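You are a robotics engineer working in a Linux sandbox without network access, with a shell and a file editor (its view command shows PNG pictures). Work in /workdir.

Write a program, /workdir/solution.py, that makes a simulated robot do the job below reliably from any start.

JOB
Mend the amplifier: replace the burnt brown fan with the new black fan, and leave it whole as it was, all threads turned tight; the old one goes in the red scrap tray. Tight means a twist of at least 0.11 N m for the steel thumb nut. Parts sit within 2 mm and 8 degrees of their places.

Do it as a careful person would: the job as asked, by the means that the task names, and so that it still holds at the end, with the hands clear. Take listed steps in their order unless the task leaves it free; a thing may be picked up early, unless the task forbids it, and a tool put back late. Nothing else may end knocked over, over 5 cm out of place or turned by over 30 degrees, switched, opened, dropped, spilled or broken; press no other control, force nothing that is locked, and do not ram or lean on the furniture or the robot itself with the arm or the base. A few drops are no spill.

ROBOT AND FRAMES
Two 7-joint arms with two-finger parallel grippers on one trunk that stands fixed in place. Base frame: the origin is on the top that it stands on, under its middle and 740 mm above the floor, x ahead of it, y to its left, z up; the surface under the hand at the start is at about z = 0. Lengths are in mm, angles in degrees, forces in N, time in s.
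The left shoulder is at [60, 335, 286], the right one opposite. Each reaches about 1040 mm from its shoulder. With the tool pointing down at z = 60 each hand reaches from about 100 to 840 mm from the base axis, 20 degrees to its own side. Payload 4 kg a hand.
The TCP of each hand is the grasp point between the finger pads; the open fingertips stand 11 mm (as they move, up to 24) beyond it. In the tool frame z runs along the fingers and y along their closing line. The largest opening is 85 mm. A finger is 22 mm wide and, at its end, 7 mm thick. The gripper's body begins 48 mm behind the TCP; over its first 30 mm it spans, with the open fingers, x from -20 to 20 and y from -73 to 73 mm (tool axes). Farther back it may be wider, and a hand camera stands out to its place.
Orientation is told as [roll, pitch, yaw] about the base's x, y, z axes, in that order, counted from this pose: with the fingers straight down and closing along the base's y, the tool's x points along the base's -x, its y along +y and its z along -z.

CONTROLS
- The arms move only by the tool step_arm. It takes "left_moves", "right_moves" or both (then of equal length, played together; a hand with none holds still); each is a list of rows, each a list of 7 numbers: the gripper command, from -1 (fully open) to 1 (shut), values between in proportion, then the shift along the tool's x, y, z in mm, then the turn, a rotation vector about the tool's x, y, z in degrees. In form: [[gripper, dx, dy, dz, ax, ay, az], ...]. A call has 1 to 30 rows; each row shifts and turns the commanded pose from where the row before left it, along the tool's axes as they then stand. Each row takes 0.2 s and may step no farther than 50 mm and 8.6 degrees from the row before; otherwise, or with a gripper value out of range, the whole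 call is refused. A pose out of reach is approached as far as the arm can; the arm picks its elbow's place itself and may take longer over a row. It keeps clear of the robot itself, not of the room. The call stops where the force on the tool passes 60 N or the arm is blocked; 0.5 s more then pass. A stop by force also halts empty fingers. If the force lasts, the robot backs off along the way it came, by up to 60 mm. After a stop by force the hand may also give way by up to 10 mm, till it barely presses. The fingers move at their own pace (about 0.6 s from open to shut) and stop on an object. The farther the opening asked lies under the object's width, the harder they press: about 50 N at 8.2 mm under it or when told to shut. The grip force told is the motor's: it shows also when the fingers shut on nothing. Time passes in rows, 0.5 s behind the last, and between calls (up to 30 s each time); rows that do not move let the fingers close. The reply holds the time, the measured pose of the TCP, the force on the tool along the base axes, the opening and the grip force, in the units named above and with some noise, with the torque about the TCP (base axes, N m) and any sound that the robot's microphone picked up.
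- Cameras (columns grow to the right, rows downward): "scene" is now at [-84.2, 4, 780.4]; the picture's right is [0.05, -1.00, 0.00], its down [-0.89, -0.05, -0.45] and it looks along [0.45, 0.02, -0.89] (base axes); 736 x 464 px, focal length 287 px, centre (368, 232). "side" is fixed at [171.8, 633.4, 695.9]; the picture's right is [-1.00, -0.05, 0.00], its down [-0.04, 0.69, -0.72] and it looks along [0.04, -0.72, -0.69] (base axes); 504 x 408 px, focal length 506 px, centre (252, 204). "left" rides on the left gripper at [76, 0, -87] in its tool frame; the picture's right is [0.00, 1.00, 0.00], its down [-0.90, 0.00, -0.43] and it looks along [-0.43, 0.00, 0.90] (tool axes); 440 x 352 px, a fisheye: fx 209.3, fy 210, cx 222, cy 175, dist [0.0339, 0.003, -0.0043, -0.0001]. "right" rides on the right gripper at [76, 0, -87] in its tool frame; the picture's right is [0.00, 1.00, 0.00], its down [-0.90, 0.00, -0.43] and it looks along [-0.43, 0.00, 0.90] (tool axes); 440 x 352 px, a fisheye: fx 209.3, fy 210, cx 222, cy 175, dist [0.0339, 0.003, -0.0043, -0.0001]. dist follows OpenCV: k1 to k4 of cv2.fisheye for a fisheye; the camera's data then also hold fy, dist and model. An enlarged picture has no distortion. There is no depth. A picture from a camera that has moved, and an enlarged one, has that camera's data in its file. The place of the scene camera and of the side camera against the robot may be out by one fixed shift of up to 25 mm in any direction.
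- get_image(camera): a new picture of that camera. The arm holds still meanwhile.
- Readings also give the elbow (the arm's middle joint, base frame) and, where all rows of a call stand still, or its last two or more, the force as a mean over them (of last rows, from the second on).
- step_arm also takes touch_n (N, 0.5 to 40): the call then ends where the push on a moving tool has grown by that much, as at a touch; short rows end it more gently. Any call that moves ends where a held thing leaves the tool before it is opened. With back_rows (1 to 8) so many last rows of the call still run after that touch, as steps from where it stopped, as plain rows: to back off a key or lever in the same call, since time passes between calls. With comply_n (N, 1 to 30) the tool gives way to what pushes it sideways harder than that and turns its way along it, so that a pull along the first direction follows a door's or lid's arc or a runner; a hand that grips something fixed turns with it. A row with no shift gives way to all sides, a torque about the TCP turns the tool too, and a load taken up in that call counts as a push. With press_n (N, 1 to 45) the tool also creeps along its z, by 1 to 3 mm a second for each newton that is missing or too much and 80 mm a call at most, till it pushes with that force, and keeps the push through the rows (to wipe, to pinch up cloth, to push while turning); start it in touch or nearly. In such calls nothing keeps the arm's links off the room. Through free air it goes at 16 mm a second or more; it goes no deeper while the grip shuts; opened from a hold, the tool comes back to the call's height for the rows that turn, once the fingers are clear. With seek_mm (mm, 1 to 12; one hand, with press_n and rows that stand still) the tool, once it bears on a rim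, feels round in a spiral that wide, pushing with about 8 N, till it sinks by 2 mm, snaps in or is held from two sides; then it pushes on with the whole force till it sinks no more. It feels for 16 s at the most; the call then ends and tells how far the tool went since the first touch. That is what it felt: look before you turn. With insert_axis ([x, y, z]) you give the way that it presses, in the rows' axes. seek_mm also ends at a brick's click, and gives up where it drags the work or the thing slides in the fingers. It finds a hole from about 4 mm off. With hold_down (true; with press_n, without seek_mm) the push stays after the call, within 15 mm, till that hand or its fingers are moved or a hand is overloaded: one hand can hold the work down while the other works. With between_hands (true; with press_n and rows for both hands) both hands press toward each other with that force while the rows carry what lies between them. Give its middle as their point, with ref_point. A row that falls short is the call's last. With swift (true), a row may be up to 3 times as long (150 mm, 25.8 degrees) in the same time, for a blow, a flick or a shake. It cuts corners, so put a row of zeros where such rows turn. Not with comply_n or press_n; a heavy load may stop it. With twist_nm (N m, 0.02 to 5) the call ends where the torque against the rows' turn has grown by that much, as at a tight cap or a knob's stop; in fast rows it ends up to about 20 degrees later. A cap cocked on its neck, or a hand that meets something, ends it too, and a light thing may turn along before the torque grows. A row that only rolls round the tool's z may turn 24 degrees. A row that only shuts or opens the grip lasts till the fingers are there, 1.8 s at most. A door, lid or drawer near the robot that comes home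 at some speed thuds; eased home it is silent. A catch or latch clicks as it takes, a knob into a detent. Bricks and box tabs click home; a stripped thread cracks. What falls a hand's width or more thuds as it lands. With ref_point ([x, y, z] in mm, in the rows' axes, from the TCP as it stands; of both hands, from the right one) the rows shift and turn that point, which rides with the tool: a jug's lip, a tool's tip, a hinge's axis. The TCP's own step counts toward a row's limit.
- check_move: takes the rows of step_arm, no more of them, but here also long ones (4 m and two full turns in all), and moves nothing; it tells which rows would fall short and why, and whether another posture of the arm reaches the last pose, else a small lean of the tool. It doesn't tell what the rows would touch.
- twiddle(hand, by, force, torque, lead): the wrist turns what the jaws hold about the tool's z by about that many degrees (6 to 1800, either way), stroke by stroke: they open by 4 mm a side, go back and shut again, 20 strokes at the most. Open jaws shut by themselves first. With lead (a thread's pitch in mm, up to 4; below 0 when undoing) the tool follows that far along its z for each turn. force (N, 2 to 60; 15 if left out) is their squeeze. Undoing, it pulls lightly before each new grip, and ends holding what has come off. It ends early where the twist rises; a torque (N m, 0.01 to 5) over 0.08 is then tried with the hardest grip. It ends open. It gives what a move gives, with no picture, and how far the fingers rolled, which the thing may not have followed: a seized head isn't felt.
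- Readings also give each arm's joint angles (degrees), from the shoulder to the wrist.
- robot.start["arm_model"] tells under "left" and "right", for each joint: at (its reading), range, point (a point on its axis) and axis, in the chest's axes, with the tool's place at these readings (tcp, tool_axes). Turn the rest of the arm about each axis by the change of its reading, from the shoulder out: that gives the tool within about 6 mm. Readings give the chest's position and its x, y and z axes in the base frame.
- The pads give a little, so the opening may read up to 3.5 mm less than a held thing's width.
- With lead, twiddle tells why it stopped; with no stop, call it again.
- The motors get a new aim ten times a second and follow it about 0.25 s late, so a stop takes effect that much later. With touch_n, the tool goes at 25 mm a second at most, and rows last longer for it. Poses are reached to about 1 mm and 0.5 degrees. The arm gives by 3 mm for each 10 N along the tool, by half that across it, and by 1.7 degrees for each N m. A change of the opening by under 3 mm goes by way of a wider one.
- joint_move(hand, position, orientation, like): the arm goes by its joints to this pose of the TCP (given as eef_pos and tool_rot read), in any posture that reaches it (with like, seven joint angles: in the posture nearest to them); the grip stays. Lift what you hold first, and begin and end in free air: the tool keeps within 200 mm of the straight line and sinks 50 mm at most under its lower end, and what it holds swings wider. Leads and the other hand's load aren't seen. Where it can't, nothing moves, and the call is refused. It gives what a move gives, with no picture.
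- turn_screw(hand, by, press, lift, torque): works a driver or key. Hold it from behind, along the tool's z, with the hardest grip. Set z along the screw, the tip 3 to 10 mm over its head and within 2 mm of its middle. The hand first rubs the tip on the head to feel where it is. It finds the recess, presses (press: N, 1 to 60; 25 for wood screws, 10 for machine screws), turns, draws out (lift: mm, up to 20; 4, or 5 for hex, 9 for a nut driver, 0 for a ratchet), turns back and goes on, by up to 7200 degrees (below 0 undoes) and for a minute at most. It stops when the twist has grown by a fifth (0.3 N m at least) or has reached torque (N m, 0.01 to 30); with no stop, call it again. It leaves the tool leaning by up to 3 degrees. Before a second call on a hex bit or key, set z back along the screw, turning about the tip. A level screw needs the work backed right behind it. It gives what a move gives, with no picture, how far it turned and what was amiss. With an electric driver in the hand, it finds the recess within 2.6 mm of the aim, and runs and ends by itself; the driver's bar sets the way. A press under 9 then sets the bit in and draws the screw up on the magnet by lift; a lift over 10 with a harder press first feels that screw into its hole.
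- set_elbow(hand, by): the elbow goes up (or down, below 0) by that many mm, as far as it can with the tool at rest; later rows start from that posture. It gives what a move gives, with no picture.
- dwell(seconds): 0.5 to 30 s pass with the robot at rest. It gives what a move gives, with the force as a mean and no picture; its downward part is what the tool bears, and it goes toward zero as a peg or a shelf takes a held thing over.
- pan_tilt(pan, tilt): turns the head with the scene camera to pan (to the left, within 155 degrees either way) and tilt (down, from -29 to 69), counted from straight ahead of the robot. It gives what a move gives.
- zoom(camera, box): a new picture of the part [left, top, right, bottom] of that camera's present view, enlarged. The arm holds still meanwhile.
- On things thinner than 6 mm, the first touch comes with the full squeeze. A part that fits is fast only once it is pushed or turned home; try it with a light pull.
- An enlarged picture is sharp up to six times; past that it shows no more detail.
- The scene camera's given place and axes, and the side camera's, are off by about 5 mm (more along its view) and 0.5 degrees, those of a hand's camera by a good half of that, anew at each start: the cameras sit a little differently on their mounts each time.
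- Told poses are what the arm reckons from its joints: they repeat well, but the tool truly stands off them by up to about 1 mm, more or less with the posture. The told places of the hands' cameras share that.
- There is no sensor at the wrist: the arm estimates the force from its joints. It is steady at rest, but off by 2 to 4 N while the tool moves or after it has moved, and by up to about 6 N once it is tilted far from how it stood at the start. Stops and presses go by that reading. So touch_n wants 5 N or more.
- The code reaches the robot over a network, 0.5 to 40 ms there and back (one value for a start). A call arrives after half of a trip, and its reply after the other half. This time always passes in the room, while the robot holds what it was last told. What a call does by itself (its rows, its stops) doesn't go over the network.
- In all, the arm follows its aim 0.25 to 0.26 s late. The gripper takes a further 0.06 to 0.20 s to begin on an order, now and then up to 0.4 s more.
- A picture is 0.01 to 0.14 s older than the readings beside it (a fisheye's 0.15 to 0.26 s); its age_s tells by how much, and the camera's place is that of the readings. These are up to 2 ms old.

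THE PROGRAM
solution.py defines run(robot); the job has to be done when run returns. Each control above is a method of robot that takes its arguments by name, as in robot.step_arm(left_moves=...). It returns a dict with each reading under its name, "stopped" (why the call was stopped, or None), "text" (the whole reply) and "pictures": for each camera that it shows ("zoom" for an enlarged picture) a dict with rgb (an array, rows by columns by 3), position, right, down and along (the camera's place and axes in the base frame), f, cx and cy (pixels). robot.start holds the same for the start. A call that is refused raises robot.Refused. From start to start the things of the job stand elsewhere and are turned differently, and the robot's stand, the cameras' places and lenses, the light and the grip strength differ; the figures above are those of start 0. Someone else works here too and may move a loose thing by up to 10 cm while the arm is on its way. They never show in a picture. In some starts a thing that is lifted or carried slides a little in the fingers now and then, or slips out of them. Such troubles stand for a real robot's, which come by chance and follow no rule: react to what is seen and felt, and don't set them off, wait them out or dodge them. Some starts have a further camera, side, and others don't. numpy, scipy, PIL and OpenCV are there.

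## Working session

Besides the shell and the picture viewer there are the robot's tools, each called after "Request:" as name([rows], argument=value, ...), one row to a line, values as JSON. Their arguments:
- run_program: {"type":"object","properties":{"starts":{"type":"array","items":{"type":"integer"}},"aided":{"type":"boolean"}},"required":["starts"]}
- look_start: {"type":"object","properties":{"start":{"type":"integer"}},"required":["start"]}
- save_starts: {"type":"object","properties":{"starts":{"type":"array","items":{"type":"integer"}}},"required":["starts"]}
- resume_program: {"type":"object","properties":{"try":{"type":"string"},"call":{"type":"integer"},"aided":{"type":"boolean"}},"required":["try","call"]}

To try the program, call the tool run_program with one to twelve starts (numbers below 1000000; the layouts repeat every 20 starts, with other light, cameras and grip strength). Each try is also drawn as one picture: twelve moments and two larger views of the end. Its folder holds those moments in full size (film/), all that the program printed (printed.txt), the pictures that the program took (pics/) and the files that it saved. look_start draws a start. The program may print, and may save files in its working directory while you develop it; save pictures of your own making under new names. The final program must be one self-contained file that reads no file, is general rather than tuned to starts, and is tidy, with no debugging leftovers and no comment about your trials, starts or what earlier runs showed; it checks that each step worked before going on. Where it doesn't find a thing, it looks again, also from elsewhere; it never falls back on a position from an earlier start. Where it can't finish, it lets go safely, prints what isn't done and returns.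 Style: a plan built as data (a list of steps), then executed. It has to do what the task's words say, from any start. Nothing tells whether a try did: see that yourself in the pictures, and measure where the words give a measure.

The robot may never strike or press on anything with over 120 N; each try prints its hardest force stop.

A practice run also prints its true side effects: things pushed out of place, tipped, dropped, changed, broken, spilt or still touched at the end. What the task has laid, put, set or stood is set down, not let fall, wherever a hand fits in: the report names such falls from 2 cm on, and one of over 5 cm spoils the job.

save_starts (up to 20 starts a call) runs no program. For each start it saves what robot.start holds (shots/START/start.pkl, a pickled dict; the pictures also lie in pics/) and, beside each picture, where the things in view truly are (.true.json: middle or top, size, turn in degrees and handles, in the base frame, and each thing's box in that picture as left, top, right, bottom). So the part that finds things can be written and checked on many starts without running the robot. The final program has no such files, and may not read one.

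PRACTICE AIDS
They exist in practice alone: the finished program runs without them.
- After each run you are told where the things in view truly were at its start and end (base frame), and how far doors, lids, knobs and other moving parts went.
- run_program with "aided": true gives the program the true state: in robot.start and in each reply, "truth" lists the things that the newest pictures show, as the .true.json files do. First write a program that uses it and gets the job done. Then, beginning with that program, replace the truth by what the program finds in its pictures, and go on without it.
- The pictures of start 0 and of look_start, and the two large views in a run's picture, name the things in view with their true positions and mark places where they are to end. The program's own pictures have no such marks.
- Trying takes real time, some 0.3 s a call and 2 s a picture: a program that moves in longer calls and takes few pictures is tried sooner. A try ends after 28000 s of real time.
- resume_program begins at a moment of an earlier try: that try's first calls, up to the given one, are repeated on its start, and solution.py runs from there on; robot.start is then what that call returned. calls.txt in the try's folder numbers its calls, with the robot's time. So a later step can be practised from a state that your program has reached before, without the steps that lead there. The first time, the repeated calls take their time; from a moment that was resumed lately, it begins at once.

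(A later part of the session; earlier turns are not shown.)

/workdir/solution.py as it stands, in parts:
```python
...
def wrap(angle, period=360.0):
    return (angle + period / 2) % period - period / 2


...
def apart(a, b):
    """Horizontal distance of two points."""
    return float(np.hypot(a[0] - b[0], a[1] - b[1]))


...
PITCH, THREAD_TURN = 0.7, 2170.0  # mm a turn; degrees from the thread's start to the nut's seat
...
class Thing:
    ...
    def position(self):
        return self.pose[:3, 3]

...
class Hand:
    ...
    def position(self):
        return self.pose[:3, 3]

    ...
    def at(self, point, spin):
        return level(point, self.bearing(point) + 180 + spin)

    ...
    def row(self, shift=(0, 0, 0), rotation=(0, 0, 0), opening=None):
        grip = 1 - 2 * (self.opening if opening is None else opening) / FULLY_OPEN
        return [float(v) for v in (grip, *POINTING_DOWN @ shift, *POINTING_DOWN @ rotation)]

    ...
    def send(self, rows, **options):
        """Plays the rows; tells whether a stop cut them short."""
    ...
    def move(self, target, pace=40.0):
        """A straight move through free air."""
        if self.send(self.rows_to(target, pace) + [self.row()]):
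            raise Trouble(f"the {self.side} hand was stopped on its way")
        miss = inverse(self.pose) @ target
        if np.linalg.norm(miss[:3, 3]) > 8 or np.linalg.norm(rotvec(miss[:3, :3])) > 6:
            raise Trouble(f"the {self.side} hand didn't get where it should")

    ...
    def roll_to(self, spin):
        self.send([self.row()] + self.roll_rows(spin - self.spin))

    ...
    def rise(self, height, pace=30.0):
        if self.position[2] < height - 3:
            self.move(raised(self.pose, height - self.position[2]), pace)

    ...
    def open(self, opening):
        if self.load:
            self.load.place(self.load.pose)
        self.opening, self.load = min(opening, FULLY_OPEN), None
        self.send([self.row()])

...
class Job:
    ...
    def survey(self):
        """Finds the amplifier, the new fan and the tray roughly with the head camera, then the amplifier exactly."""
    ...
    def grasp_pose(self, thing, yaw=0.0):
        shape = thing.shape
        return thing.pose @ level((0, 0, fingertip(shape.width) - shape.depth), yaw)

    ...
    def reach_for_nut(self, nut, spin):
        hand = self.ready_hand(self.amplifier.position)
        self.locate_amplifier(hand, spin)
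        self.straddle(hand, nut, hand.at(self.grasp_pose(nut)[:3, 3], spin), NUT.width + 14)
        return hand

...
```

```bash
cd /workdir && cat x3.py && ls runs | tail -8 && grep -v '^\. \.' runs/022_start35/printed.txt | tail -70 | cut -c1-220
```

```text
def _tq(hand,n=3):
    hand.send([hand.row()]*n); r=hand.reading
    return r[hand.side+'_wrist_torque'][2], r[hand.side+'_wrist_force'][2]
def _yaws(job):
    t=job.robot.get_image(camera='right')['truth']
    n=min((x for x in t if x['name']=='steel thumb nut'),key=lambda x:apart(x['centre'],job.hand.position)); a=[x for x in t if x['name']=='amplifier heat sink']
    return 'nut %s amp %s'%(n['yaw'],a[0]['yaw'] if a else None)
def _curve(job,hand,title,step,n,limit=9):
    t0,f0=_tq(hand); y0=yaw_of(hand.pose); out=[]
    for k in range(n):
        hand.send([hand.row((0,0,0),(0,0,step))]+[hand.row()]*3); r=hand.reading; t=r['right_wrist_torque'][2]
        out.append('%.0f:%.3f'%(wrap(yaw_of(hand.pose)-y0),t))
        if abs(t-t0)>limit: break
    print(title,'t0 %.3f fz %.1f'%(t0,f0),' '.join(out),'fz %.1f grip %.1f'%(r['right_wrist_force'][2],r['right_grasp_force']),_yaws(job))
def _release(hand,title):
    a=_tq(hand); hand.open(27); b=_tq(hand); print(title,'held',a,'open',b,'twist %.3f'%(a[0]-b[0]))
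def _exp(robot):
    job=Job(robot); job.survey(); nut=job.nuts[0]
    hand=job.reach_for_nut(nut,0); print('free',_tq(hand),_tq(hand),_tq(hand),_yaws(job)); print(hand.reading['text'])
    def grip(p):
        hand.move(hand.at(job.grasp_pose(nut)[:3,3],hand.spin),2); hand.shut(17.5); hand.send([hand.row((0,0,-p))])
    grip(4); _curve(job,hand,'undo',2,14); hand.send(hand.roll_rows(15)); _release(hand,'loose')
    grip(4); _curve(job,hand,'tighten',-2,34,0.28); _release(hand,'tight')
    grip(0); _curve(job,hand,'spin amp',-2,8,0.4); _release(hand,'sliding')
    grip(4); _curve(job,hand,'undo2',2,14); hand.send(hand.roll_rows(15)); _release(hand,'loose')
    hand.move(hand.at(job.grasp_pose(nut)[:3,3],40),2)
    hand.reading=robot.twiddle(hand='right',by=400,torque=0.16,lead=0.7); print(_yaws(job)); hand.open(27)
    grip(4); _curve(job,hand,'undo3',2,14); hand.send(hand.roll_rows(15)); _release(hand,'loose')
    grip(6); _curve(job,hand,'overtighten',-4,24,1.2); _release(hand,'tight')
_run=_exp
021_start27
021_start29
021_start30
021_start35
021_start37
021_start38
022_start24
022_start35
  #7 15s amplifier score 1.00 at [327.71  18.83  41.54] yaw -0.0 tilt 0.4 ERR [-1.29 -1.18 -3.46] yaw -0.0 (true tilt 0)
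  #9 16s guard score 1.00 at [327.97  18.85  70.03] yaw -0.1 tilt 0.2 ERR [-1.04 -1.16 -2.97] yaw -0.1 (true tilt 0)
  #12 20s guard score 0.99 at [327.82  20.41  69.46] yaw 0.1 tilt 0.2 ERR [-1.19  0.42 -3.54] yaw 0.1 (true tilt 0)
  #15 24s guard score 1.00 at [330.06  21.35  70.04] yaw -0.0 tilt 0.5 ERR [ 1.08  1.36 -2.96] yaw -0.0 (true tilt 0)
  #18 28s guard score 0.98 at [330.75  19.09  69.56] yaw -0.0 tilt 0.3 ERR [ 1.76 -0.92 -3.44] yaw -0.0 (true tilt 0)
  #28 42s amplifier score 1.00 at [328.33  19.76  44.8 ] yaw -0.0 tilt 0.2 ERR [-0.67 -0.25 -0.2 ] yaw -0.0 (true tilt 0)
  #31 44s amplifier score 1.00 at [329.02  19.35  43.24] yaw 0.1 tilt 0.3 ERR [ 0.03 -0.64 -1.76] yaw 0.1 (true tilt 0)
     settle 0: [0.01 0.04 0.81] [ 0.   -0.1  -0.29] -> [0.01 0.04 0.81] [ 0.   -0.1  -0.29] j [59.6, 30.8, 15.8, 104.5, -11.2, 46.0, 11.0]
free (0.18, -0.4) (0.16, 0.1) (0.17, 0.1) nut -90.0 amp -90.0
time: 49.8
left_eef_pos: [379.8, 450.5, 340.1]
left_tool_rot: [0.1, -0.1, 109.6]
left_wrist_force: [-1.0, 0.4, 0.8]
left_mean force: [-0.98, 0.44, 0.93]
left_wrist_torque: [-0.09, -0.15, 0.03]
left_finger_gap: 85.1
left_grasp_force: 0.0
left_joint angles: [-30.0, 4.8, -10.1, 95.4, 0.9, 79.9, 90.2]
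left_elbow: [86.8, 351.8, 705.1]
right_eef_pos: [348.1, -0.0, 101.4]
right_tool_rot: [0.2, -0.1, -131.1]
right_wrist_force: [-1.7, -1.5, 0.1]
right_mean force: [-1.72, -1.47, 0.04]
right_wrist_torque: [0.32, -0.21, 0.17]
right_finger_gap: 31.7
right_grasp_force: 0.0
right_joint angles: [59.5, 32.6, 15.4, 105.4, -11.6, 43.6, 10.9]
right_elbow: [181.0, -136.0, 639.0]
right joints allow a turn about the tool's z of: [230.0, -230.0]
chest position: [0.0, -0.1, 285.6]
chest axes: [[1.0, 0.0, 0.0], [0.0, 1.0, 0.0], [0.0, 0.0, 1.0]]
head pan, tilt: [4.5, 61.5]
undo t0 0.210 fz 8.8 2:0.180 4:0.160 6:0.170 8:0.100 10:0.090 12:0.110 14:0.110 16:0.120 18:0.120 20:0.130 22:0.010 24:-0.030 26:0.020 28:0.040 fz 8.8 grip 50.6 nut -66.0 amp -90.0
loose held (0.11, 6.5) open (0.07, -1.0) twist 0.040
tighten t0 0.030 fz 6.0 -2:-0.020 -4:0.000 -6:0.050 -8:0.050 -10:0.040 -12:-0.030 -14:-0.050 -16:-0.010 -18:0.030 -20:0.100 -22:0.090 -24:0.100 -26:0.140 -28:0.120 -30:0.130 -32:0.140 -34:-0.020 -36:0.090 -38:0.170 -40:0
tight held (0.2, 8.2) open (0.12, -0.2) twist 0.080
spin amp t0 0.180 fz -0.7 -2:0.250 -4:0.070 -6:0.180 -7:0.260 -10:0.110 -12:0.190 -14:0.180 -16:0.130 fz 2.1 grip 50.8 nut -134.0 amp -91.0
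sliding held (0.15, 3.3) open (0.08, -1.2) twist 0.070
undo2 t0 0.020 fz 7.1 2:-0.090 4:-0.080 6:-0.120 8:-0.160 10:-0.110 12:-0.160 14:-0.050 16:-0.100 18:-0.020 20:-0.030 22:0.050 24:-0.020 26:0.050 28:0.090 fz 6.0 grip 51.0 nut -130.0 amp -91.0
loose held (-0.08, 3.5) open (0.09, -1.5) twist -0.170
  #142 186s twiddle: fingers rolled: 2.0 | strokes: 2 | stopped: the twist at the wrist rose to the torque asked for
nut -126.0 amp -93.0
undo3 t0 0.030 fz 7.4 1:0.060 4:0.050 6:-0.010 7:0.030 10:-0.030 11:-0.010 13:0.000 15:-0.060 17:-0.060 20:-0.060 22:-0.070 24:0.020 26:-0.060 28:-0.030 fz 7.0 grip 50.5 nut -103.0 amp -92.0
loose held (0.01, 7.2) open (0.05, -0.9) twist -0.040
overtighten t0 0.060 fz 13.9 -4:0.120 -8:0.170 -12:0.160 -16:0.190 -20:0.190 -23:0.130 -27:0.110 -32:0.190 -36:0.140 -39:0.140 -44:0.160 -47:0.140 -51:0.120 -56:0.220 -59:0.150 -64:0.250 -68:0.380 -71:0.260 -75:0.260 -79
tight held (0.33, 12.9) open (0.15, -0.5) twist 0.180
cpu 13
```

```bash
cd /workdir && grep -v '^\. \.' runs/022_start35/printed.txt | tail -15 ; echo; grep -v '^\. \.' runs/022_start24/printed.txt | tail -15; ls runs/022_start24; cat runs/022_start24/*.json 2>/dev/null | head -50
```

```text
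undo t0 0.210 fz 8.8 2:0.180 4:0.160 6:0.170 8:0.100 10:0.090 12:0.110 14:0.110 16:0.120 18:0.120 20:0.130 22:0.010 24:-0.030 26:0.020 28:0.040 fz 8.8 grip 50.6 nut -66.0 amp -90.0
loose held (0.11, 6.5) open (0.07, -1.0) twist 0.040
tighten t0 0.030 fz 6.0 -2:-0.020 -4:0.000 -6:0.050 -8:0.050 -10:0.040 -12:-0.030 -14:-0.050 -16:-0.010 -18:0.030 -20:0.100 -22:0.090 -24:0.100 -26:0.140 -28:0.120 -30:0.130 -32:0.140 -34:-0.020 -36:0.090 -38:0.170 -40:0.170 -42:0.160 -44:-0.010 -46:0.030 -48:0.100 -50:0.230 -52:-0.010 -54:0.090 -56:0.110 -58:0.210 -60:0.040 -62:0.220 -64:0.160 -66:0.180 -68:0.230 fz 6.5 grip 50.8 nut -118.0 amp -90.0
tight held (0.2, 8.2) open (0.12, -0.2) twist 0.080
spin amp t0 0.180 fz -0.7 -2:0.250 -4:0.070 -6:0.180 -7:0.260 -10:0.110 -12:0.190 -14:0.180 -16:0.130 fz 2.1 grip 50.8 nut -134.0 amp -91.0
sliding held (0.15, 3.3) open (0.08, -1.2) twist 0.070
undo2 t0 0.020 fz 7.1 2:-0.090 4:-0.080 6:-0.120 8:-0.160 10:-0.110 12:-0.160 14:-0.050 16:-0.100 18:-0.020 20:-0.030 22:0.050 24:-0.020 26:0.050 28:0.090 fz 6.0 grip 51.0 nut -130.0 amp -91.0
loose held (-0.08, 3.5) open (0.09, -1.5) twist -0.170
  #142 186s twiddle: fingers rolled: 2.0 | strokes: 2 | stopped: the twist at the wrist rose to the torque asked for
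nut -126.0 amp -93.0
undo3 t0 0.030 fz 7.4 1:0.060 4:0.050 6:-0.010 7:0.030 10:-0.030 11:-0.010 13:0.000 15:-0.060 17:-0.060 20:-0.060 22:-0.070 24:0.020 26:-0.060 28:-0.030 fz 7.0 grip 50.5 nut -103.0 amp -92.0
loose held (0.01, 7.2) open (0.05, -0.9) twist -0.040
overtighten t0 0.060 fz 13.9 -4:0.120 -8:0.170 -12:0.160 -16:0.190 -20:0.190 -23:0.130 -27:0.110 -32:0.190 -36:0.140 -39:0.140 -44:0.160 -47:0.140 -51:0.120 -56:0.220 -59:0.150 -64:0.250 -68:0.380 -71:0.260 -75:0.260 -79:0.180 -83:0.100 -88:0.200 -92:0.320 -95:0.370 fz 13.3 grip 50.8 nut -174.0 amp -92.0
tight held (0.33, 12.9) open (0.15, -0.5) twist 0.180
cpu 13

undo t0 -0.180 fz 8.0 2:-0.260 4:-0.300 5:-0.250 8:-0.240 10:-0.260 12:-0.290 14:-0.270 16:-0.300 17:-0.300 20:-0.280 22:-0.280 24:-0.230 26:-0.280 27:-0.230 fz 9.5 grip 47.7 nut -63.0 amp -90.0
loose held (-0.09, 9.1) open (-0.16, 0.7) twist 0.070
tighten t0 -0.090 fz 7.6 -2:-0.070 -4:-0.040 -6:-0.050 -8:-0.140 -10:-0.050 -12:-0.050 -14:-0.010 -16:0.020 -18:0.030 -20:0.010 -22:-0.020 -24:0.040 -26:0.070 -28:0.030 -30:-0.030 -32:-0.120 -34:-0.160 -36:-0.030 -38:-0.070 -40:0.010 -42:-0.070 -44:-0.080 -46:0.010 -48:-0.060 -50:0.000 -52:-0.040 -54:0.010 -56:-0.020 -58:-0.150 -60:-0.060 -62:0.050 -63:0.060 -66:0.060 -67:-0.090 fz 8.8 grip 47.7 nut -118.0 amp -90.0
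tight held (-0.07, 8.8) open (-0.15, 0.9) twist 0.080
spin amp t0 -0.070 fz 1.4 -2:-0.070 -3:0.080 -5:0.080 -8:0.060 -10:0.010 -12:0.020 -14:-0.020 -15:-0.010 fz 1.6 grip 47.6 nut -131.0 amp -90.0
sliding held (-0.07, 3.6) open (-0.2, -0.4) twist 0.130
undo2 t0 -0.260 fz 10.2 2:-0.210 4:-0.260 6:-0.300 8:-0.270 10:-0.240 12:-0.330 13:-0.290 15:-0.350 18:-0.220 20:-0.190 22:-0.180 24:-0.120 26:-0.170 28:-0.110 fz 6.8 grip 47.7 nut -127.0 amp -90.0
loose held (-0.17, 4.9) open (-0.18, 3.2) twist 0.010
  #142 191s twiddle: fingers rolled: 1.0 | strokes: 2 | stopped: the twist at the wrist rose to the torque asked for
nut -124.0 amp -90.0
undo3 t0 -0.070 fz 7.4 2:-0.120 4:-0.230 6:-0.120 8:-0.190 10:-0.240 12:-0.240 14:-0.190 16:-0.160 18:-0.090 20:-0.170 22:-0.130 24:-0.080 26:-0.140 28:-0.140 fz 6.3 grip 47.3 nut -103.0 amp -90.0
loose held (-0.24, 6.0) open (-0.22, -0.1) twist -0.020
overtighten t0 -0.170 fz 11.2 -4:-0.030 -8:-0.070 -12:0.040 -16:-0.070 -20:-0.070 -24:-0.080 -28:0.000 -32:0.080 -36:0.080 -40:0.080 -44:0.100 -48:0.160 -52:0.150 -56:0.200 -60:0.170 -64:0.220 -68:0.200 -72:0.030 -76:0.050 -80:0.120 -83:0.090 -88:0.030 -92:0.080 -96:0.080 fz 13.1 grip 47.5 nut -165.0 amp -91.0
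tight held (0.03, 11.6) open (-0.07, 0.9) twist 0.100
cpu 12
calls.txt
film
film.png
log.pkl
pics
printed.txt
solution.py
```

```bash
cd /workdir && cat > x4.py <<'EOF'
def _state(job,hand):
    t=job.robot.get_image(camera='right')['truth']
    n=min((x for x in t if x['name']=='steel thumb nut'),key=lambda x:apart(x['centre'],job.hand.position)); a=[x for x in t if x['name']=='amplifier heat sink']
    return n['yaw'],(a[0]['yaw'] if a else np.nan)
def _curve(job,hand,title,step,n,amp_limit=6):
    print('--',title); n0,a0=_state(job,hand); print('   start nut',n0,'amp',a0)
    for k in range(n):
        hand.send([hand.row((0,0,PITCH*step/360),(0,0,step))]+[hand.row()]*2); r=hand.reading
        ny,ay=_state(job,hand)
        print('   hand %5.0f nut-amp %6.0f amp %5.0f  tz %.2f fz %.1f gap %.1f grip %.0f'%((k+1)*step,wrap(ny-ay+90)-90,ay,r['right_wrist_torque'][2],r['right_wrist_force'][2],hand.gap,r['right_grasp_force']))
        if abs(ay-a0)>amp_limit: break
def _exp(robot):
    job=Job(robot); job.survey()
    def grip(p,spin,opening=0.0):
        hand.open(27); hand.roll_to(spin)
        hand.move(hand.at(job.grasp_pose(nut)[:3,3],spin),2); hand.opening=opening; hand.send([hand.row()]*2); hand.send([hand.row((0,0,-p))])
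    nut=job.nuts[0]; hand=job.reach_for_nut(nut,120)
    grip(8,120); _curve(job,hand,'tighten hard',-10,24)
    grip(8,-120); _curve(job,hand,'undo',10,20)
    hand.open(27); hand.rise(job.cruise)
    nut=job.nuts[1]; hand=job.reach_for_nut(nut,-60)
    grip(6,-60,13.5); _curve(job,hand,'undo light',8,6)
    grip(6,120,13.5); _curve(job,hand,'tighten light',-10,18)
    grip(0,120); _curve(job,hand,'tighten unpressed',-6,12)
    hand.open(27); hand.rise(job.cruise)
_run=_exp
EOF
cat src/*.py tail.py x4.py > solution.py
```

```text
(no output)
```

Request:
run_program(starts=[35,24], aided=true)

```text
start 35: the program ran to its end; ended at 184 s after 237 calls; force stops 0; side effects: none; picture: runs/023_start35/film.png
truly, at the start (base frame, mm): new black fan middle [400.0, 183.0, 17.0], turned -155.0 degrees; grey fan guard middle [329.0, 20.0, 69.0], turned -90.0 degrees; steel thumb nut middle [309.0, 40.0, 82.0], turned -90.0 degrees; steel thumb nut middle [349.0, 0.0, 82.0], turned -90.0 degrees; burnt brown fan middle [329.0, 20.0, 55.0], turned -90.0 degrees; red scrap tray top [319.0, -195.0, 14.0], turned -90.0 degrees; amplifier heat sink middle [329.0, 20.0, 43.0], turned -90.0 degrees; beige work board middle [345.0, 52.0, 6.0], turned -97.0 degrees; red scrap tray middle [319.0, -194.0, 21.0], turned -90.0 degrees; red trackball ball middle [577.0, 332.0, 24.0], turned -12.0 degrees; small white dish middle [577.0, 332.0, 10.0], turned -12.0 degrees; folded teal t-shirt middle [330.0, -453.0, 29.0], turned -179.0 degrees; folded teal t-shirt middle [334.0, -459.0, 9.0], turned 179.0 degrees
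truly, at the end (base frame, mm): new black fan middle [400.0, 183.0, 17.0], turned -155.0 degrees; grey fan guard middle [329.0, 19.0, 69.0], turned -97.0 degrees; steel thumb nut middle [311.0, 42.0, 82.0], turned -152.0 degrees; steel thumb nut middle [346.0, -3.0, 82.0], turned -97.0 degrees; burnt brown fan middle [329.0, 19.0, 55.0], turned -97.0 degrees; red scrap tray top [319.0, -194.0, 14.0], turned -90.0 degrees; amplifier heat sink middle [329.0, 19.0, 43.0], turned -97.0 degrees; beige work board middle [345.0, 52.0, 6.0], turned -97.0 degrees; red scrap tray middle [319.0, -194.0, 21.0], turned -90.0 degrees; teal t-shirt middle [329.0, 518.0, 44.0], its own corners (two of the hem, then the upper outer ends) [[235.0, 510.0, 3.0], [339.0, 536.0, 2.0], [248.0, 392.0, 12.0], [260.0, 577.0, 1.0]], the middle of its top edge [438.0, 486.0, 4.0], 12% lying open; red trackball ball middle [577.0, 332.0, 24.0], turned -12.0 degrees; small white dish middle [577.0, 332.0, 10.0], turned -12.0 degrees
  -25 amp   -90  tz 0.08 fz 6.5 gap 17.2 grip 19
   hand   -90 nut-amp    -28 amp   -90  tz 0.26 fz 6.7 gap 17.6 grip 20
   hand  -100 nut-amp    -33 amp   -90  tz 0.16 fz 5.2 gap 17.6 grip 20
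   hand  -110 nut-amp    -35 amp   -90  tz 0.09 fz 5.4 gap 17.2 grip 20
   hand  -120 nut-amp    -39 amp   -90  tz 0.19 fz 5.7 gap 17.6 grip 19
   hand  -130 nut-amp    -40 amp   -90  tz 0.01 fz 5.2 gap 17.6 grip 20
   hand  -140 nut-amp    -41 amp   -90  tz 0.06 fz 5.7 gap 17.2 grip 20
   hand  -150 nut-amp    -44 amp   -90  tz 0.15 fz 6.5 gap 17.6 grip 19
   hand  -160 nut-amp    -45 amp   -90  tz 0.13 fz 5.0 gap 17.6 grip 20
   hand  -170 nut-amp    -46 amp   -90  tz 0.08 fz 4.4 gap 17.6 grip 19
   hand  -180 nut-amp    -48 amp   -90  tz 0.15 fz 5.7 gap 17.6 grip 19
-- tighten unpressed
   start nut -138.0 amp -90.0
   hand    -6 nut-amp    -48 amp   -90  tz 0.05 fz -0.6 gap 17.6 grip 51
   hand   -12 nut-amp    -48 amp   -90  tz 0.12 fz 0.4 gap 17.2 grip 50
   hand   -18 nut-amp    -49 amp   -90  tz 0.19 fz 1.1 gap 17.6 grip 51
   hand   -24 nut-amp    -49 amp   -90  tz 0.11 fz -1.3 gap 17.6 grip 51
   hand   -30 nut-amp    -49 amp   -90  tz 0.03 fz 1.1 gap 17.2 grip 51
   hand   -36 nut-amp    -49 amp   -91  tz 0.15 fz 0.0 gap 17.2 grip 51
   hand   -42 nut-amp    -49 amp   -93  tz 0.12 fz -0.2 gap 17.6 grip 50
   hand   -48 nut-amp    -49 amp   -93  tz 0.20 fz -0.7 gap 17.6 grip 51
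   hand   -54 nut-amp    -50 amp   -93  tz 0.11 fz -0.3 gap 17.6 grip 51
   hand   -60 nut-amp    -51 amp   -93  tz 0.20 fz -1.0 gap 17.2 grip 50
   hand   -66 nut-amp    -53 amp   -95  tz 0.04 fz -1.2 gap 17.2 grip 51
   hand   -72 nut-amp    -55 amp   -97  tz 0.20 fz -1.0 gap 17.2 grip 51
cpu 13
. . . . . . . . . . . . . . . . . . . . . . . . . . . . . . . . . . . . . . . . . . . . . . . . . . . . . . . . . . . . . . . . . . . . . . . . . . . . . . . . . . . . . . . . . . . . . . . . . . . . . . . . . . . . . . . . . . . . . . . . . . . . . . . . . . . . . . . . . . . . . . . . . . . . . . . . . . . . . . . . . . . . . . . . . . . . . . . . . . . . . . . . . . . . . . . . . . . . . . . . . . . . . . . . . . . . . . . . . . . . . . . . . . . . . . . . . . . . . . . . . . . . . . . . . . . . . . . . . . . . . . . . . . . . . . . . . . . . . . . . . . . . . . . . . . . . . . . . . . . . . . . . . . . . . . . . . . . . . . . . . . . . . . . . . . . . . . . . . . . . . . . . . . . . . . . . . . . . . . . . . . . . . . . . . . . . . . . . . . . . . . . . . . . . . . . . . . . . . . . .

start 24: the program crashed; ended at 117 s after 136 calls; force stops 0; side effects: none; picture: runs/023_start24/film.png
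truly, at the start (base frame, mm): new black fan middle [237.0, 182.0, 17.0], turned 46.0 degrees; grey fan guard middle [329.0, 20.0, 69.0], turned -90.0 degrees; steel thumb nut middle [309.0, 40.0, 82.0], turned -90.0 degrees; steel thumb nut middle [349.0, 0.0, 82.0], turned -90.0 degrees; burnt brown fan middle [329.0, 20.0, 55.0], turned -90.0 degrees; red scrap tray top [319.0, -195.0, 13.0], turned -90.0 degrees; beige work board middle [360.0, 48.0, 6.0], turned -86.0 degrees; amplifier heat sink middle [329.0, 20.0, 43.0], turned -90.0 degrees; red scrap tray middle [319.0, -194.0, 20.0], turned -90.0 degrees; grey t-shirt middle [614.0, -448.0, 54.0], its own corners (two of the hem, then the upper outer ends) [[697.0, -487.0, 2.0], [673.0, -469.0, 2.0], [703.0, -400.0, 26.0], [692.0, -407.0, 1.0]], the middle of its top edge [584.0, -438.0, 88.0], 10% lying open; red trackball ball middle [568.0, 371.0, 24.0], turned -23.0 degrees; small white dish middle [568.0, 371.0, 10.0], turned -23.0 degrees; folded teal t-shirt middle [330.0, -453.0, 29.0], turned -179.0 degrees; folded teal t-shirt middle [334.0, -459.0, 9.0], turned 179.0 degrees; teal t-shirt middle [328.0, 518.0, 44.0], its own corners (two of the hem, then the upper outer ends) [[235.0, 510.0, 3.0], [339.0, 536.0, 2.0], [248.0, 392.0, 12.0], [260.0, 577.0, 1.0]], the middle of its top edge [438.0, 486.0, 4.0], 12% lying open
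truly, at the end (base frame, mm): new black fan middle [237.0, 182.0, 17.0], turned 46.0 degrees; grey fan guard middle [330.0, 21.0, 69.0], turned -90.0 degrees; steel thumb nut middle [310.0, 41.0, 82.0], turned -90.0 degrees; steel thumb nut middle [350.0, 0.0, 82.0], turned -90.0 degrees; burnt brown fan middle [329.0, 21.0, 55.0], turned -90.0 degrees; red scrap tray top [319.0, -194.0, 13.0], turned -90.0 degrees; amplifier heat sink middle [330.0, 20.0, 43.0], turned -90.0 degrees; beige work board middle [360.0, 48.0, 6.0], turned -86.0 degrees; red scrap tray middle [319.0, -194.0, 20.0], turned -90.0 degrees; teal t-shirt middle [328.0, 518.0, 44.0], its own corners (two of the hem, then the upper outer ends) [[235.0, 510.0, 3.0], [339.0, 536.0, 2.0], [248.0, 392.0, 12.0], [260.0, 577.0, 1.0]], the middle of its top edge [438.0, 486.0, 4.0], 12% lying open; red trackball ball middle [568.0, 371.0, 24.0], turned -23.0 degrees; small white dish middle [568.0, 371.0, 10.0], turned -23.0 degrees
.2 grip 48
   hand    90 nut-amp    -88 amp   -90  tz -0.36 fz 17.4 gap 17.6 grip 48
   hand   100 nut-amp    -86 amp   -90  tz -0.46 fz 14.8 gap 17.6 grip 48
   hand   110 nut-amp    -85 amp   -90  tz -0.32 fz 15.5 gap 17.2 grip 48
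   hand   120 nut-amp    -79 amp   -90  tz -0.37 fz 15.1 gap 17.2 grip 48
   hand   130 nut-amp    -70 amp   -90  tz -0.27 fz 16.7 gap 17.6 grip 49
   hand   140 nut-amp    -61 amp   -90  tz -0.32 fz 18.2 gap 17.6 grip 48
   hand   150 nut-amp    -50 amp   -90  tz -0.33 fz 15.6 gap 17.6 grip 48
   hand   160 nut-amp    -41 amp   -90  tz -0.20 fz 16.4 gap 17.6 grip 48
   hand   170 nut-amp    -30 amp   -90  tz -0.26 fz 16.3 gap 17.6 grip 48
   hand   180 nut-amp    -20 amp   -90  tz -0.10 fz 17.8 gap 17.6 grip 48
   hand   190 nut-amp    -11 amp   -90  tz -0.25 fz 18.4 gap 17.6 grip 47
   hand   200 nut-amp     -1 amp   -90  tz -0.16 fz 16.6 gap 17.6 grip 48
cpu 12
. . . . . . . . . . . . . . . . . . . . . . . . . . . . . . . . . . . . . . . . . . . . . . . . . . . . . . . . . . . . . . . . . . . . . . . . . . . . . . . . . . . . . . . . . . . . . . . . . . . . . . . . . . . . . . . . . . . . . . . . . . . . . . . . . . . . . . . . . . . . . . . . . . . . . . . . . . . . . . . . . . . . . . . . . . . . . . . . . . . . . . . . . . . . . . . . . . . . . . . . . . . . . . . . . . . . . . . . . . . . . . . . . . . . . . . . . . . . . . . . . . . . . . . . . . . . . . . . . . . . . . . . . . . . . . . . . . . . . . . . . . . . . . . . . . . . . . . . . . . . . . . . . . . . . . . . . . . . . . . . . . . . . . . . . . . . . . . . . . . . . . . . . . . . . . . . . . . . . . . . . . . . . . . . . . . . . . . . . . . . . . . . . . . . . . . . . . . . . . . . 
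Traceback (most recent call last):
  File "solution.py", line 1402, in run
    try: _run(P)
         ~~~~^^^
  File "solution.py", line 1424, in _exp
    hand.open(27); hand.rise(job.cruise)
                   ~~~~~~~~~^^^^^^^^^^^^
  File "solution.py", line 609, in rise
    self.move(raised(self.pose, height - self.position[2]), pace)
    ~~~~~~~~~^^^^^^^^^^^^^^^^^^^^^^^^^^^^^^^^^^^^^^^^^^^^^^^^^^^^
  File "solution.py", line 580, in move
    raise Trouble(f"the {self.side} hand didn't get where it should")
<run_path>.Trouble: the right hand didn't get where it should
```

```bash
cd /workdir && grep -v '^\. \.' runs/023_start35/printed.txt | sed -n '/tighten hard/,$p' | cut -c1-160; echo; grep -v '^\. \.' runs/023_start24/printed.txt | sed -n '/tighten hard/,$p' | cut -c1-160 | head -52; tail -5 runs/023_start24/calls.txt | cut -c1-300
```

```text
-- tighten hard
   start nut -90.0 amp -90.0
   hand   -10 nut-amp     -8 amp   -90  tz 0.27 fz 15.1 gap 17.2 grip 51
   hand   -20 nut-amp    -17 amp   -90  tz 0.24 fz 14.8 gap 17.2 grip 51
   hand   -30 nut-amp    -24 amp   -90  tz 0.27 fz 12.7 gap 17.6 grip 51
   hand   -40 nut-amp    -25 amp   -90  tz 0.20 fz 11.5 gap 17.6 grip 51
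   hand   -50 nut-amp    -25 amp   -90  tz 0.22 fz 8.7 gap 17.2 grip 50
   hand   -60 nut-amp    -30 amp   -90  tz 0.07 fz 7.5 gap 17.6 grip 51
   hand   -70 nut-amp    -40 amp   -90  tz 0.29 fz 7.7 gap 17.6 grip 51
   hand   -80 nut-amp    -49 amp   -90  tz 0.24 fz 7.7 gap 17.6 grip 50
   hand   -90 nut-amp    -56 amp   -90  tz 0.26 fz 8.6 gap 17.6 grip 51
   hand  -100 nut-amp    -60 amp   -90  tz 0.23 fz 10.6 gap 17.6 grip 50
   hand  -110 nut-amp    -64 amp   -90  tz 0.23 fz 7.1 gap 17.2 grip 50
   hand  -120 nut-amp    -71 amp   -90  tz 0.16 fz 7.8 gap 17.2 grip 51
   hand  -130 nut-amp    -79 amp   -90  tz 0.31 fz 7.3 gap 17.6 grip 51
   hand  -140 nut-amp    -88 amp   -90  tz 0.22 fz 7.9 gap 17.6 grip 50
   hand  -150 nut-amp    -92 amp   -90  tz 0.05 fz 7.7 gap 17.6 grip 50
   hand  -160 nut-amp    -94 amp   -90  tz 0.13 fz 9.5 gap 17.2 grip 51
   hand  -170 nut-amp    -98 amp   -90  tz 0.31 fz 7.5 gap 17.2 grip 50
   hand  -180 nut-amp   -104 amp   -90  tz 0.30 fz 9.0 gap 17.6 grip 51
   hand  -190 nut-amp   -106 amp   -90  tz 0.16 fz 8.0 gap 17.6 grip 51
   hand  -200 nut-amp   -108 amp   -90  tz 0.04 fz 5.5 gap 17.2 grip 51
   hand  -210 nut-amp   -115 amp   -90  tz 0.19 fz 6.6 gap 17.6 grip 51
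   hand  -220 nut-amp   -121 amp   -90  tz 0.27 fz 6.7 gap 17.6 grip 51
   hand  -230 nut-amp   -122 amp   -90  tz 0.10 fz 7.6 gap 17.6 grip 52
   hand  -240 nut-amp   -125 amp   -90  tz 0.16 fz 7.5 gap 17.2 grip 51
-- undo
   start nut 146.0 amp -91.0
   hand    10 nut-amp   -121 amp   -91  tz -0.33 fz 14.6 gap 17.2 grip 51
   hand    20 nut-amp   -116 amp   -91  tz -0.34 fz 14.1 gap 17.6 grip 51
   hand    30 nut-amp   -113 amp   -91  tz -0.20 fz 14.4 gap 17.6 grip 51
   hand    40 nut-amp   -109 amp   -91  tz -0.15 fz 15.6 gap 17.2 grip 50
   hand    50 nut-amp   -104 amp   -91  tz -0.16 fz 16.1 gap 17.6 grip 51
   hand    60 nut-amp   -100 amp   -90  tz -0.10 fz 16.5 gap 17.6 grip 51
   hand    70 nut-amp   -100 amp   -90  tz -0.05 fz 14.8 gap 17.2 grip 50
   hand    80 nut-amp    -97 amp   -90  tz -0.26 fz 16.5 gap 17.2 grip 50
   hand    90 nut-amp    -89 amp   -90  tz -0.09 fz 17.5 gap 17.6 grip 51
   hand   100 nut-amp    -87 amp   -90  tz -0.03 fz 15.8 gap 17.6 grip 51
   hand   110 nut-amp    -86 amp   -90  tz -0.04 fz 16.1 gap 17.2 grip 51
   hand   120 nut-amp    -79 amp   -90  tz -0.16 fz 15.2 gap 17.2 grip 51
   hand   130 nut-amp    -70 amp   -90  tz -0.14 fz 15.3 gap 17.6 grip 50
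   hand   140 nut-amp    -60 amp   -90  tz -0.19 fz 14.1 gap 17.6 grip 51
   hand   150 nut-amp    -51 amp   -90  tz -0.01 fz 14.9 gap 17.6 grip 51
   hand   160 nut-amp    -40 amp   -90  tz -0.06 fz 14.4 gap 17.6 grip 51
   hand   170 nut-amp    -31 amp   -90  tz -0.05 fz 13.5 gap 17.6 grip 51
   hand   180 nut-amp    -20 amp   -90  tz -0.05 fz 15.1 gap 17.6 grip 51
   hand   190 nut-amp    -10 amp   -90  tz -0.09 fz 17.0 gap 17.6 grip 50
   hand   200 nut-amp      0 amp   -90  tz -0.16 fz 16.6 gap 17.6 grip 51
  #139 115s amplifier score 1.00 at [329.96  20.16  45.21] yaw -0.5 tilt 0.1 ERR [-0.03  0.17  0.21] yaw 0.5 (true tilt 0)
  #142 118s amplifier score 1.00 at [329.59  19.61  44.7 ] yaw -0.5 tilt 0.2 ERR [-0.41 -0.4  -0.3 ] yaw 0.5 (true tilt 0)
     settle 2: [ 0.21 -0.51  0.21] [-0.2  -0.1   0.15] -> [-0.04  0.17 -0.19] [-0.1  -0.1   0.05] j [88.6, 39.0, 50.9, 103.4, -36.2, 55.5, -26.3]
-- undo light
   start nut -90.0 amp -91.0
   hand     8 nut-amp      2 amp   -91  tz 0.14 fz 7.4 gap 17.6 grip 21
   hand    16 nut-amp      3 amp   -91  tz 0.14 fz 5.6 gap 17.2 grip 22
   hand    24 nut-amp     10 amp   -91  tz 0.15 fz 6.6 gap 17.2 grip 21
   hand    32 nut-amp     17 amp   -91  tz 0.04 fz 4.5 gap 17.2 grip 21
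   hand    40 nut-amp     25 amp   -91  tz 0.14 fz 5.9 gap 17.2 grip 21
   hand    48 nut-amp     33 amp   -91  tz 0.08 fz 5.8 gap 17.2 grip 22
-- tighten light
   start nut -58.0 amp -90.0
   hand   -10 nut-amp     23 amp   -90  tz 0.10 fz 8.8 gap 17.2 grip 19
   hand   -20 nut-amp     14 amp   -90  tz 0.12 fz 7.2 gap 17.6 grip 19
   hand   -30 nut-amp      4 amp   -90  tz 0.11 fz 7.7 gap 17.6 grip 20
   hand   -40 nut-amp     -5 amp   -90  tz 0.20 fz 8.5 gap 17.6 grip 19
   hand   -50 nut-amp    -12 amp   -90  tz 0.16 fz 6.7 gap 17.6 grip 19
   hand   -60 nut-amp    -21 amp   -90  tz 0.14 fz 8.1 gap 17.6 grip 20
   hand   -70 nut-amp    -22 amp   -90  tz 0.00 fz 6.3 gap 17.6 grip 19
   hand   -80 nut-amp    -25 amp   -90  tz 0.08 fz 6.5 gap 17.2 grip 19
   hand   -90 nut-amp    -28 amp   -90  tz 0.26 fz 6.7 gap 17.6 grip 20
   hand  -100 nut-amp    -33 amp   -90  tz 0.16 fz 5.2 gap 17.6 grip 20
   hand  -110 nut-amp    -35 amp   -90  tz 0.09 fz 5.4 gap 17.2 grip 20
   hand  -120 nut-amp    -39 amp   -90  tz 0.19 fz 5.7 gap 17.6 grip 19
   hand  -130 nut-amp    -40 amp   -90  tz 0.01 fz 5.2 gap 17.6 grip 20
   hand  -140 nut-amp    -41 amp   -90  tz 0.06 fz 5.7 gap 17.2 grip 20
   hand  -150 nut-amp    -44 amp   -90  tz 0.15 fz 6.5 gap 17.6 grip 19
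   hand  -160 nut-amp    -45 amp   -90  tz 0.13 fz 5.0 gap 17.6 grip 20
   hand  -170 nut-amp    -46 amp   -90  tz 0.08 fz 4.4 gap 17.6 grip 19
   hand  -180 nut-amp    -48 amp   -90  tz 0.15 fz 5.7 gap 17.6 grip 19
-- tighten unpressed
   start nut -138.0 amp -90.0
   hand    -6 nut-amp    -48 amp   -90  tz 0.05 fz -0.6 gap 17.6 grip 51
   hand   -12 nut-amp    -48 amp   -90  tz 0.12 fz 0.4 gap 17.2 grip 50
   hand   -18 nut-amp    -49 amp   -90  tz 0.19 fz 1.1 gap 17.6 grip 51
   hand   -24 nut-amp    -49 amp   -90  tz 0.11 fz -1.3 gap 17.6 grip 51
   hand   -30 nut-amp    -49 amp   -90  tz 0.03 fz 1.1 gap 17.2 grip 51
   hand   -36 nut-amp    -49 amp   -91  tz 0.15 fz 0.0 gap 17.2 grip 51
   hand   -42 nut-amp    -49 amp   -93  tz 0.12 fz -0.2 gap 17.6 grip 50
   hand   -48 nut-amp    -49 amp   -93  tz 0.20 fz -0.7 gap 17.6 grip 51
   hand   -54 nut-amp    -50 amp   -93  tz 0.11 fz -0.3 gap 17.6 grip 51
   hand   -60 nut-amp    -51 amp   -93  tz 0.20 fz -1.0 gap 17.2 grip 50
   hand   -66 nut-amp    -53 amp   -95  tz 0.04 fz -1.2 gap 17.2 grip 51
   hand   -72 nut-amp    -55 amp   -97  tz 0.20 fz -1.0 gap 17.2 grip 51
cpu 13

-- tighten hard
   start nut -90.0 amp -90.0
   hand   -10 nut-amp     -8 amp   -90  tz 0.07 fz 18.0 gap 17.2 grip 47
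   hand   -20 nut-amp    -16 amp   -90  tz 0.01 fz 17.6 gap 17.6 grip 48
   hand   -30 nut-amp    -24 amp   -90  tz 0.11 fz 15.9 gap 17.6 grip 48
   hand   -40 nut-amp    -24 amp   -90  tz 0.00 fz 13.9 gap 17.6 grip 48
   hand   -50 nut-amp    -24 amp   -90  tz 0.07 fz 9.8 gap 17.2 grip 47
   hand   -60 nut-amp    -29 amp   -90  tz -0.06 fz 10.6 gap 17.6 grip 48
   hand   -70 nut-amp    -36 amp   -90  tz 0.02 fz 10.1 gap 17.6 grip 48
   hand   -80 nut-amp    -42 amp   -90  tz -0.07 fz 9.4 gap 17.6 grip 48
   hand   -90 nut-amp    -45 amp   -90  tz 0.08 fz 10.4 gap 17.2 grip 48
   hand  -100 nut-amp    -53 amp   -90  tz 0.17 fz 9.7 gap 17.2 grip 48
   hand  -110 nut-amp    -61 amp   -90  tz 0.26 fz 9.7 gap 17.2 grip 48
   hand  -120 nut-amp    -68 amp   -90  tz 0.19 fz 8.8 gap 17.6 grip 48
   hand  -130 nut-amp    -74 amp   -90  tz 0.06 fz 8.9 gap 17.6 grip 49
   hand  -140 nut-amp    -77 amp   -90  tz 0.03 fz 10.1 gap 17.6 grip 48
   hand  -150 nut-amp    -79 amp   -90  tz 0.02 fz 9.0 gap 17.2 grip 48
   hand  -160 nut-amp    -87 amp   -90  tz 0.03 fz 9.8 gap 17.6 grip 48
   hand  -170 nut-amp    -94 amp   -90  tz 0.03 fz 9.1 gap 17.6 grip 48
   hand  -180 nut-amp    -95 amp   -90  tz -0.06 fz 10.8 gap 17.6 grip 48
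   hand  -190 nut-amp    -97 amp   -90  tz 0.18 fz 9.9 gap 17.2 grip 48
   hand  -200 nut-amp   -105 amp   -90  tz 0.23 fz 9.8 gap 17.6 grip 48
   hand  -210 nut-amp   -109 amp   -90  tz 0.12 fz 9.0 gap 17.6 grip 48
   hand  -220 nut-amp   -110 amp   -90  tz 0.04 fz 8.5 gap 17.2 grip 48
   hand  -230 nut-amp   -113 amp   -90  tz 0.15 fz 8.3 gap 17.2 grip 48
   hand  -240 nut-amp   -117 amp   -90  tz 0.08 fz 8.8 gap 17.6 grip 48
-- undo
   start nut 154.0 amp -90.0
   hand    10 nut-amp   -115 amp   -90  tz -0.25 fz 16.1 gap 17.2 grip 48
   hand    20 nut-amp   -111 amp   -90  tz -0.48 fz 15.9 gap 17.2 grip 47
   hand    30 nut-amp   -109 amp   -90  tz -0.45 fz 15.9 gap 17.6 grip 48
   hand    40 nut-amp   -107 amp   -90  tz -0.36 fz 17.1 gap 17.2 grip 48
   hand    50 nut-amp   -101 amp   -90  tz -0.36 fz 17.8 gap 17.2 grip 48
   hand    60 nut-amp    -95 amp   -90  tz -0.42 fz 17.7 gap 17.6 grip 48
   hand    70 nut-amp    -93 amp   -90  tz -0.30 fz 18.1 gap 17.6 grip 48
   hand    80 nut-amp    -93 amp   -90  tz -0.22 fz 16.2 gap 17.2 grip 48
   hand    90 nut-amp    -88 amp   -90  tz -0.36 fz 17.4 gap 17.6 grip 48
   hand   100 nut-amp    -86 amp   -90  tz -0.46 fz 14.8 gap 17.6 grip 48
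   hand   110 nut-amp    -85 amp   -90  tz -0.32 fz 15.5 gap 17.2 grip 48
   hand   120 nut-amp    -79 amp   -90  tz -0.37 fz 15.1 gap 17.2 grip 48
   hand   130 nut-amp    -70 amp   -90  tz -0.27 fz 16.7 gap 17.6 grip 49
   hand   140 nut-amp    -61 amp   -90  tz -0.32 fz 18.2 gap 17.6 grip 48
   hand   150 nut-amp    -50 amp   -90  tz -0.33 fz 15.6 gap 17.6 grip 48
   hand   160 nut-amp    -41 amp   -90  tz -0.20 fz 16.4 gap 17.6 grip 48
   hand   170 nut-amp    -30 amp   -90  tz -0.26 fz 16.3 gap 17.6 grip 48
   hand   180 nut-amp    -20 amp   -90  tz -0.10 fz 17.8 gap 17.6 grip 48
   hand   190 nut-amp    -11 amp   -90  tz -0.25 fz 18.4 gap 17.6 grip 47
   hand   200 nut-amp     -1 amp   -90  tz -0.16 fz 16.6 gap 17.6 grip 48
cpu 12
Traceback (most recent call last):
132 113.2 s get_image
133 114.3 s step_arm
134 114.4 s get_image
135 115.8 s step_arm
136 116.9 s step_arm
```

```bash
cd /workdir && cat > x4.py <<'EOF'
def _state(job,hand):
    t=job.robot.get_image(camera='right')['truth']
    n=min((x for x in t if x['name']=='steel thumb nut'),key=lambda x:apart(x['centre'],job.hand.position)); a=[x for x in t if x['name']=='amplifier heat sink']
    return n['yaw'],(a[0]['yaw'] if a else np.nan)
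def _exp(robot):
    job=Job(robot); job.survey()
    def stroke(p,angle,pace=10):
        spin=-np.sign(angle)*65
        hand.open(27); hand.roll_to(spin)
        start=hand.at(job.grasp_pose(nut)[:3,3],spin)
        hand.move(start,2); za=hand.position[2]-start[2,3]; fa=hand.reading['right_wrist_force'][2]
        hand.opening=0.0; hand.send([hand.row()]*2+[hand.row((0,0,-p))]+[hand.row()]*2)
        z0=hand.position[2]-start[2,3]; f0=hand.reading['right_wrist_force'][2]; t0=hand.reading['right_wrist_torque'][2]
        n=int(abs(angle)/pace)
        hand.send([hand.row((0,0,PITCH*angle/360/n),(0,0,angle/n))]*n+[hand.row()]*2)
        z1=hand.position[2]-start[2,3]; f1=hand.reading['right_wrist_force'][2]; t1=hand.reading['right_wrist_torque'][2]
        ny,ay=_state(job,hand)
        hand.send([hand.row((0,0,p))]); z2=hand.position[2]-start[2,3]; f2=hand.reading['right_wrist_force'][2]
        print('p %.0f angle %4.0f: nut-amp %5.0f amp %4.0f | z %.1f %.1f %.1f %.1f (sink %.1f) | f %.1f %.1f %.1f %.1f (drop %.1f) | t %.2f %.2f'%(p,angle,wrap(ny-ay),ay,za,z0,z1,z2,z0-z1,fa,f0,f1,f2,f0-f1,t0,t1))
    nut=job.nuts[0]; hand=job.reach_for_nut(nut,-65)
    for _ in range(4): stroke(5,130)
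    for _ in range(12): stroke(5,-130)
    hand.open(27); hand.rise(job.cruise)
    nut=job.nuts[1]; hand=job.reach_for_nut(nut,-65)
    for _ in range(3): stroke(7,100)
    for _ in range(9): stroke(7,-130,19)
    hand.open(27); hand.rise(job.cruise)
_run=_exp
EOF
cat src/*.py tail.py x4.py > solution.py
```

```text
(no output)
```

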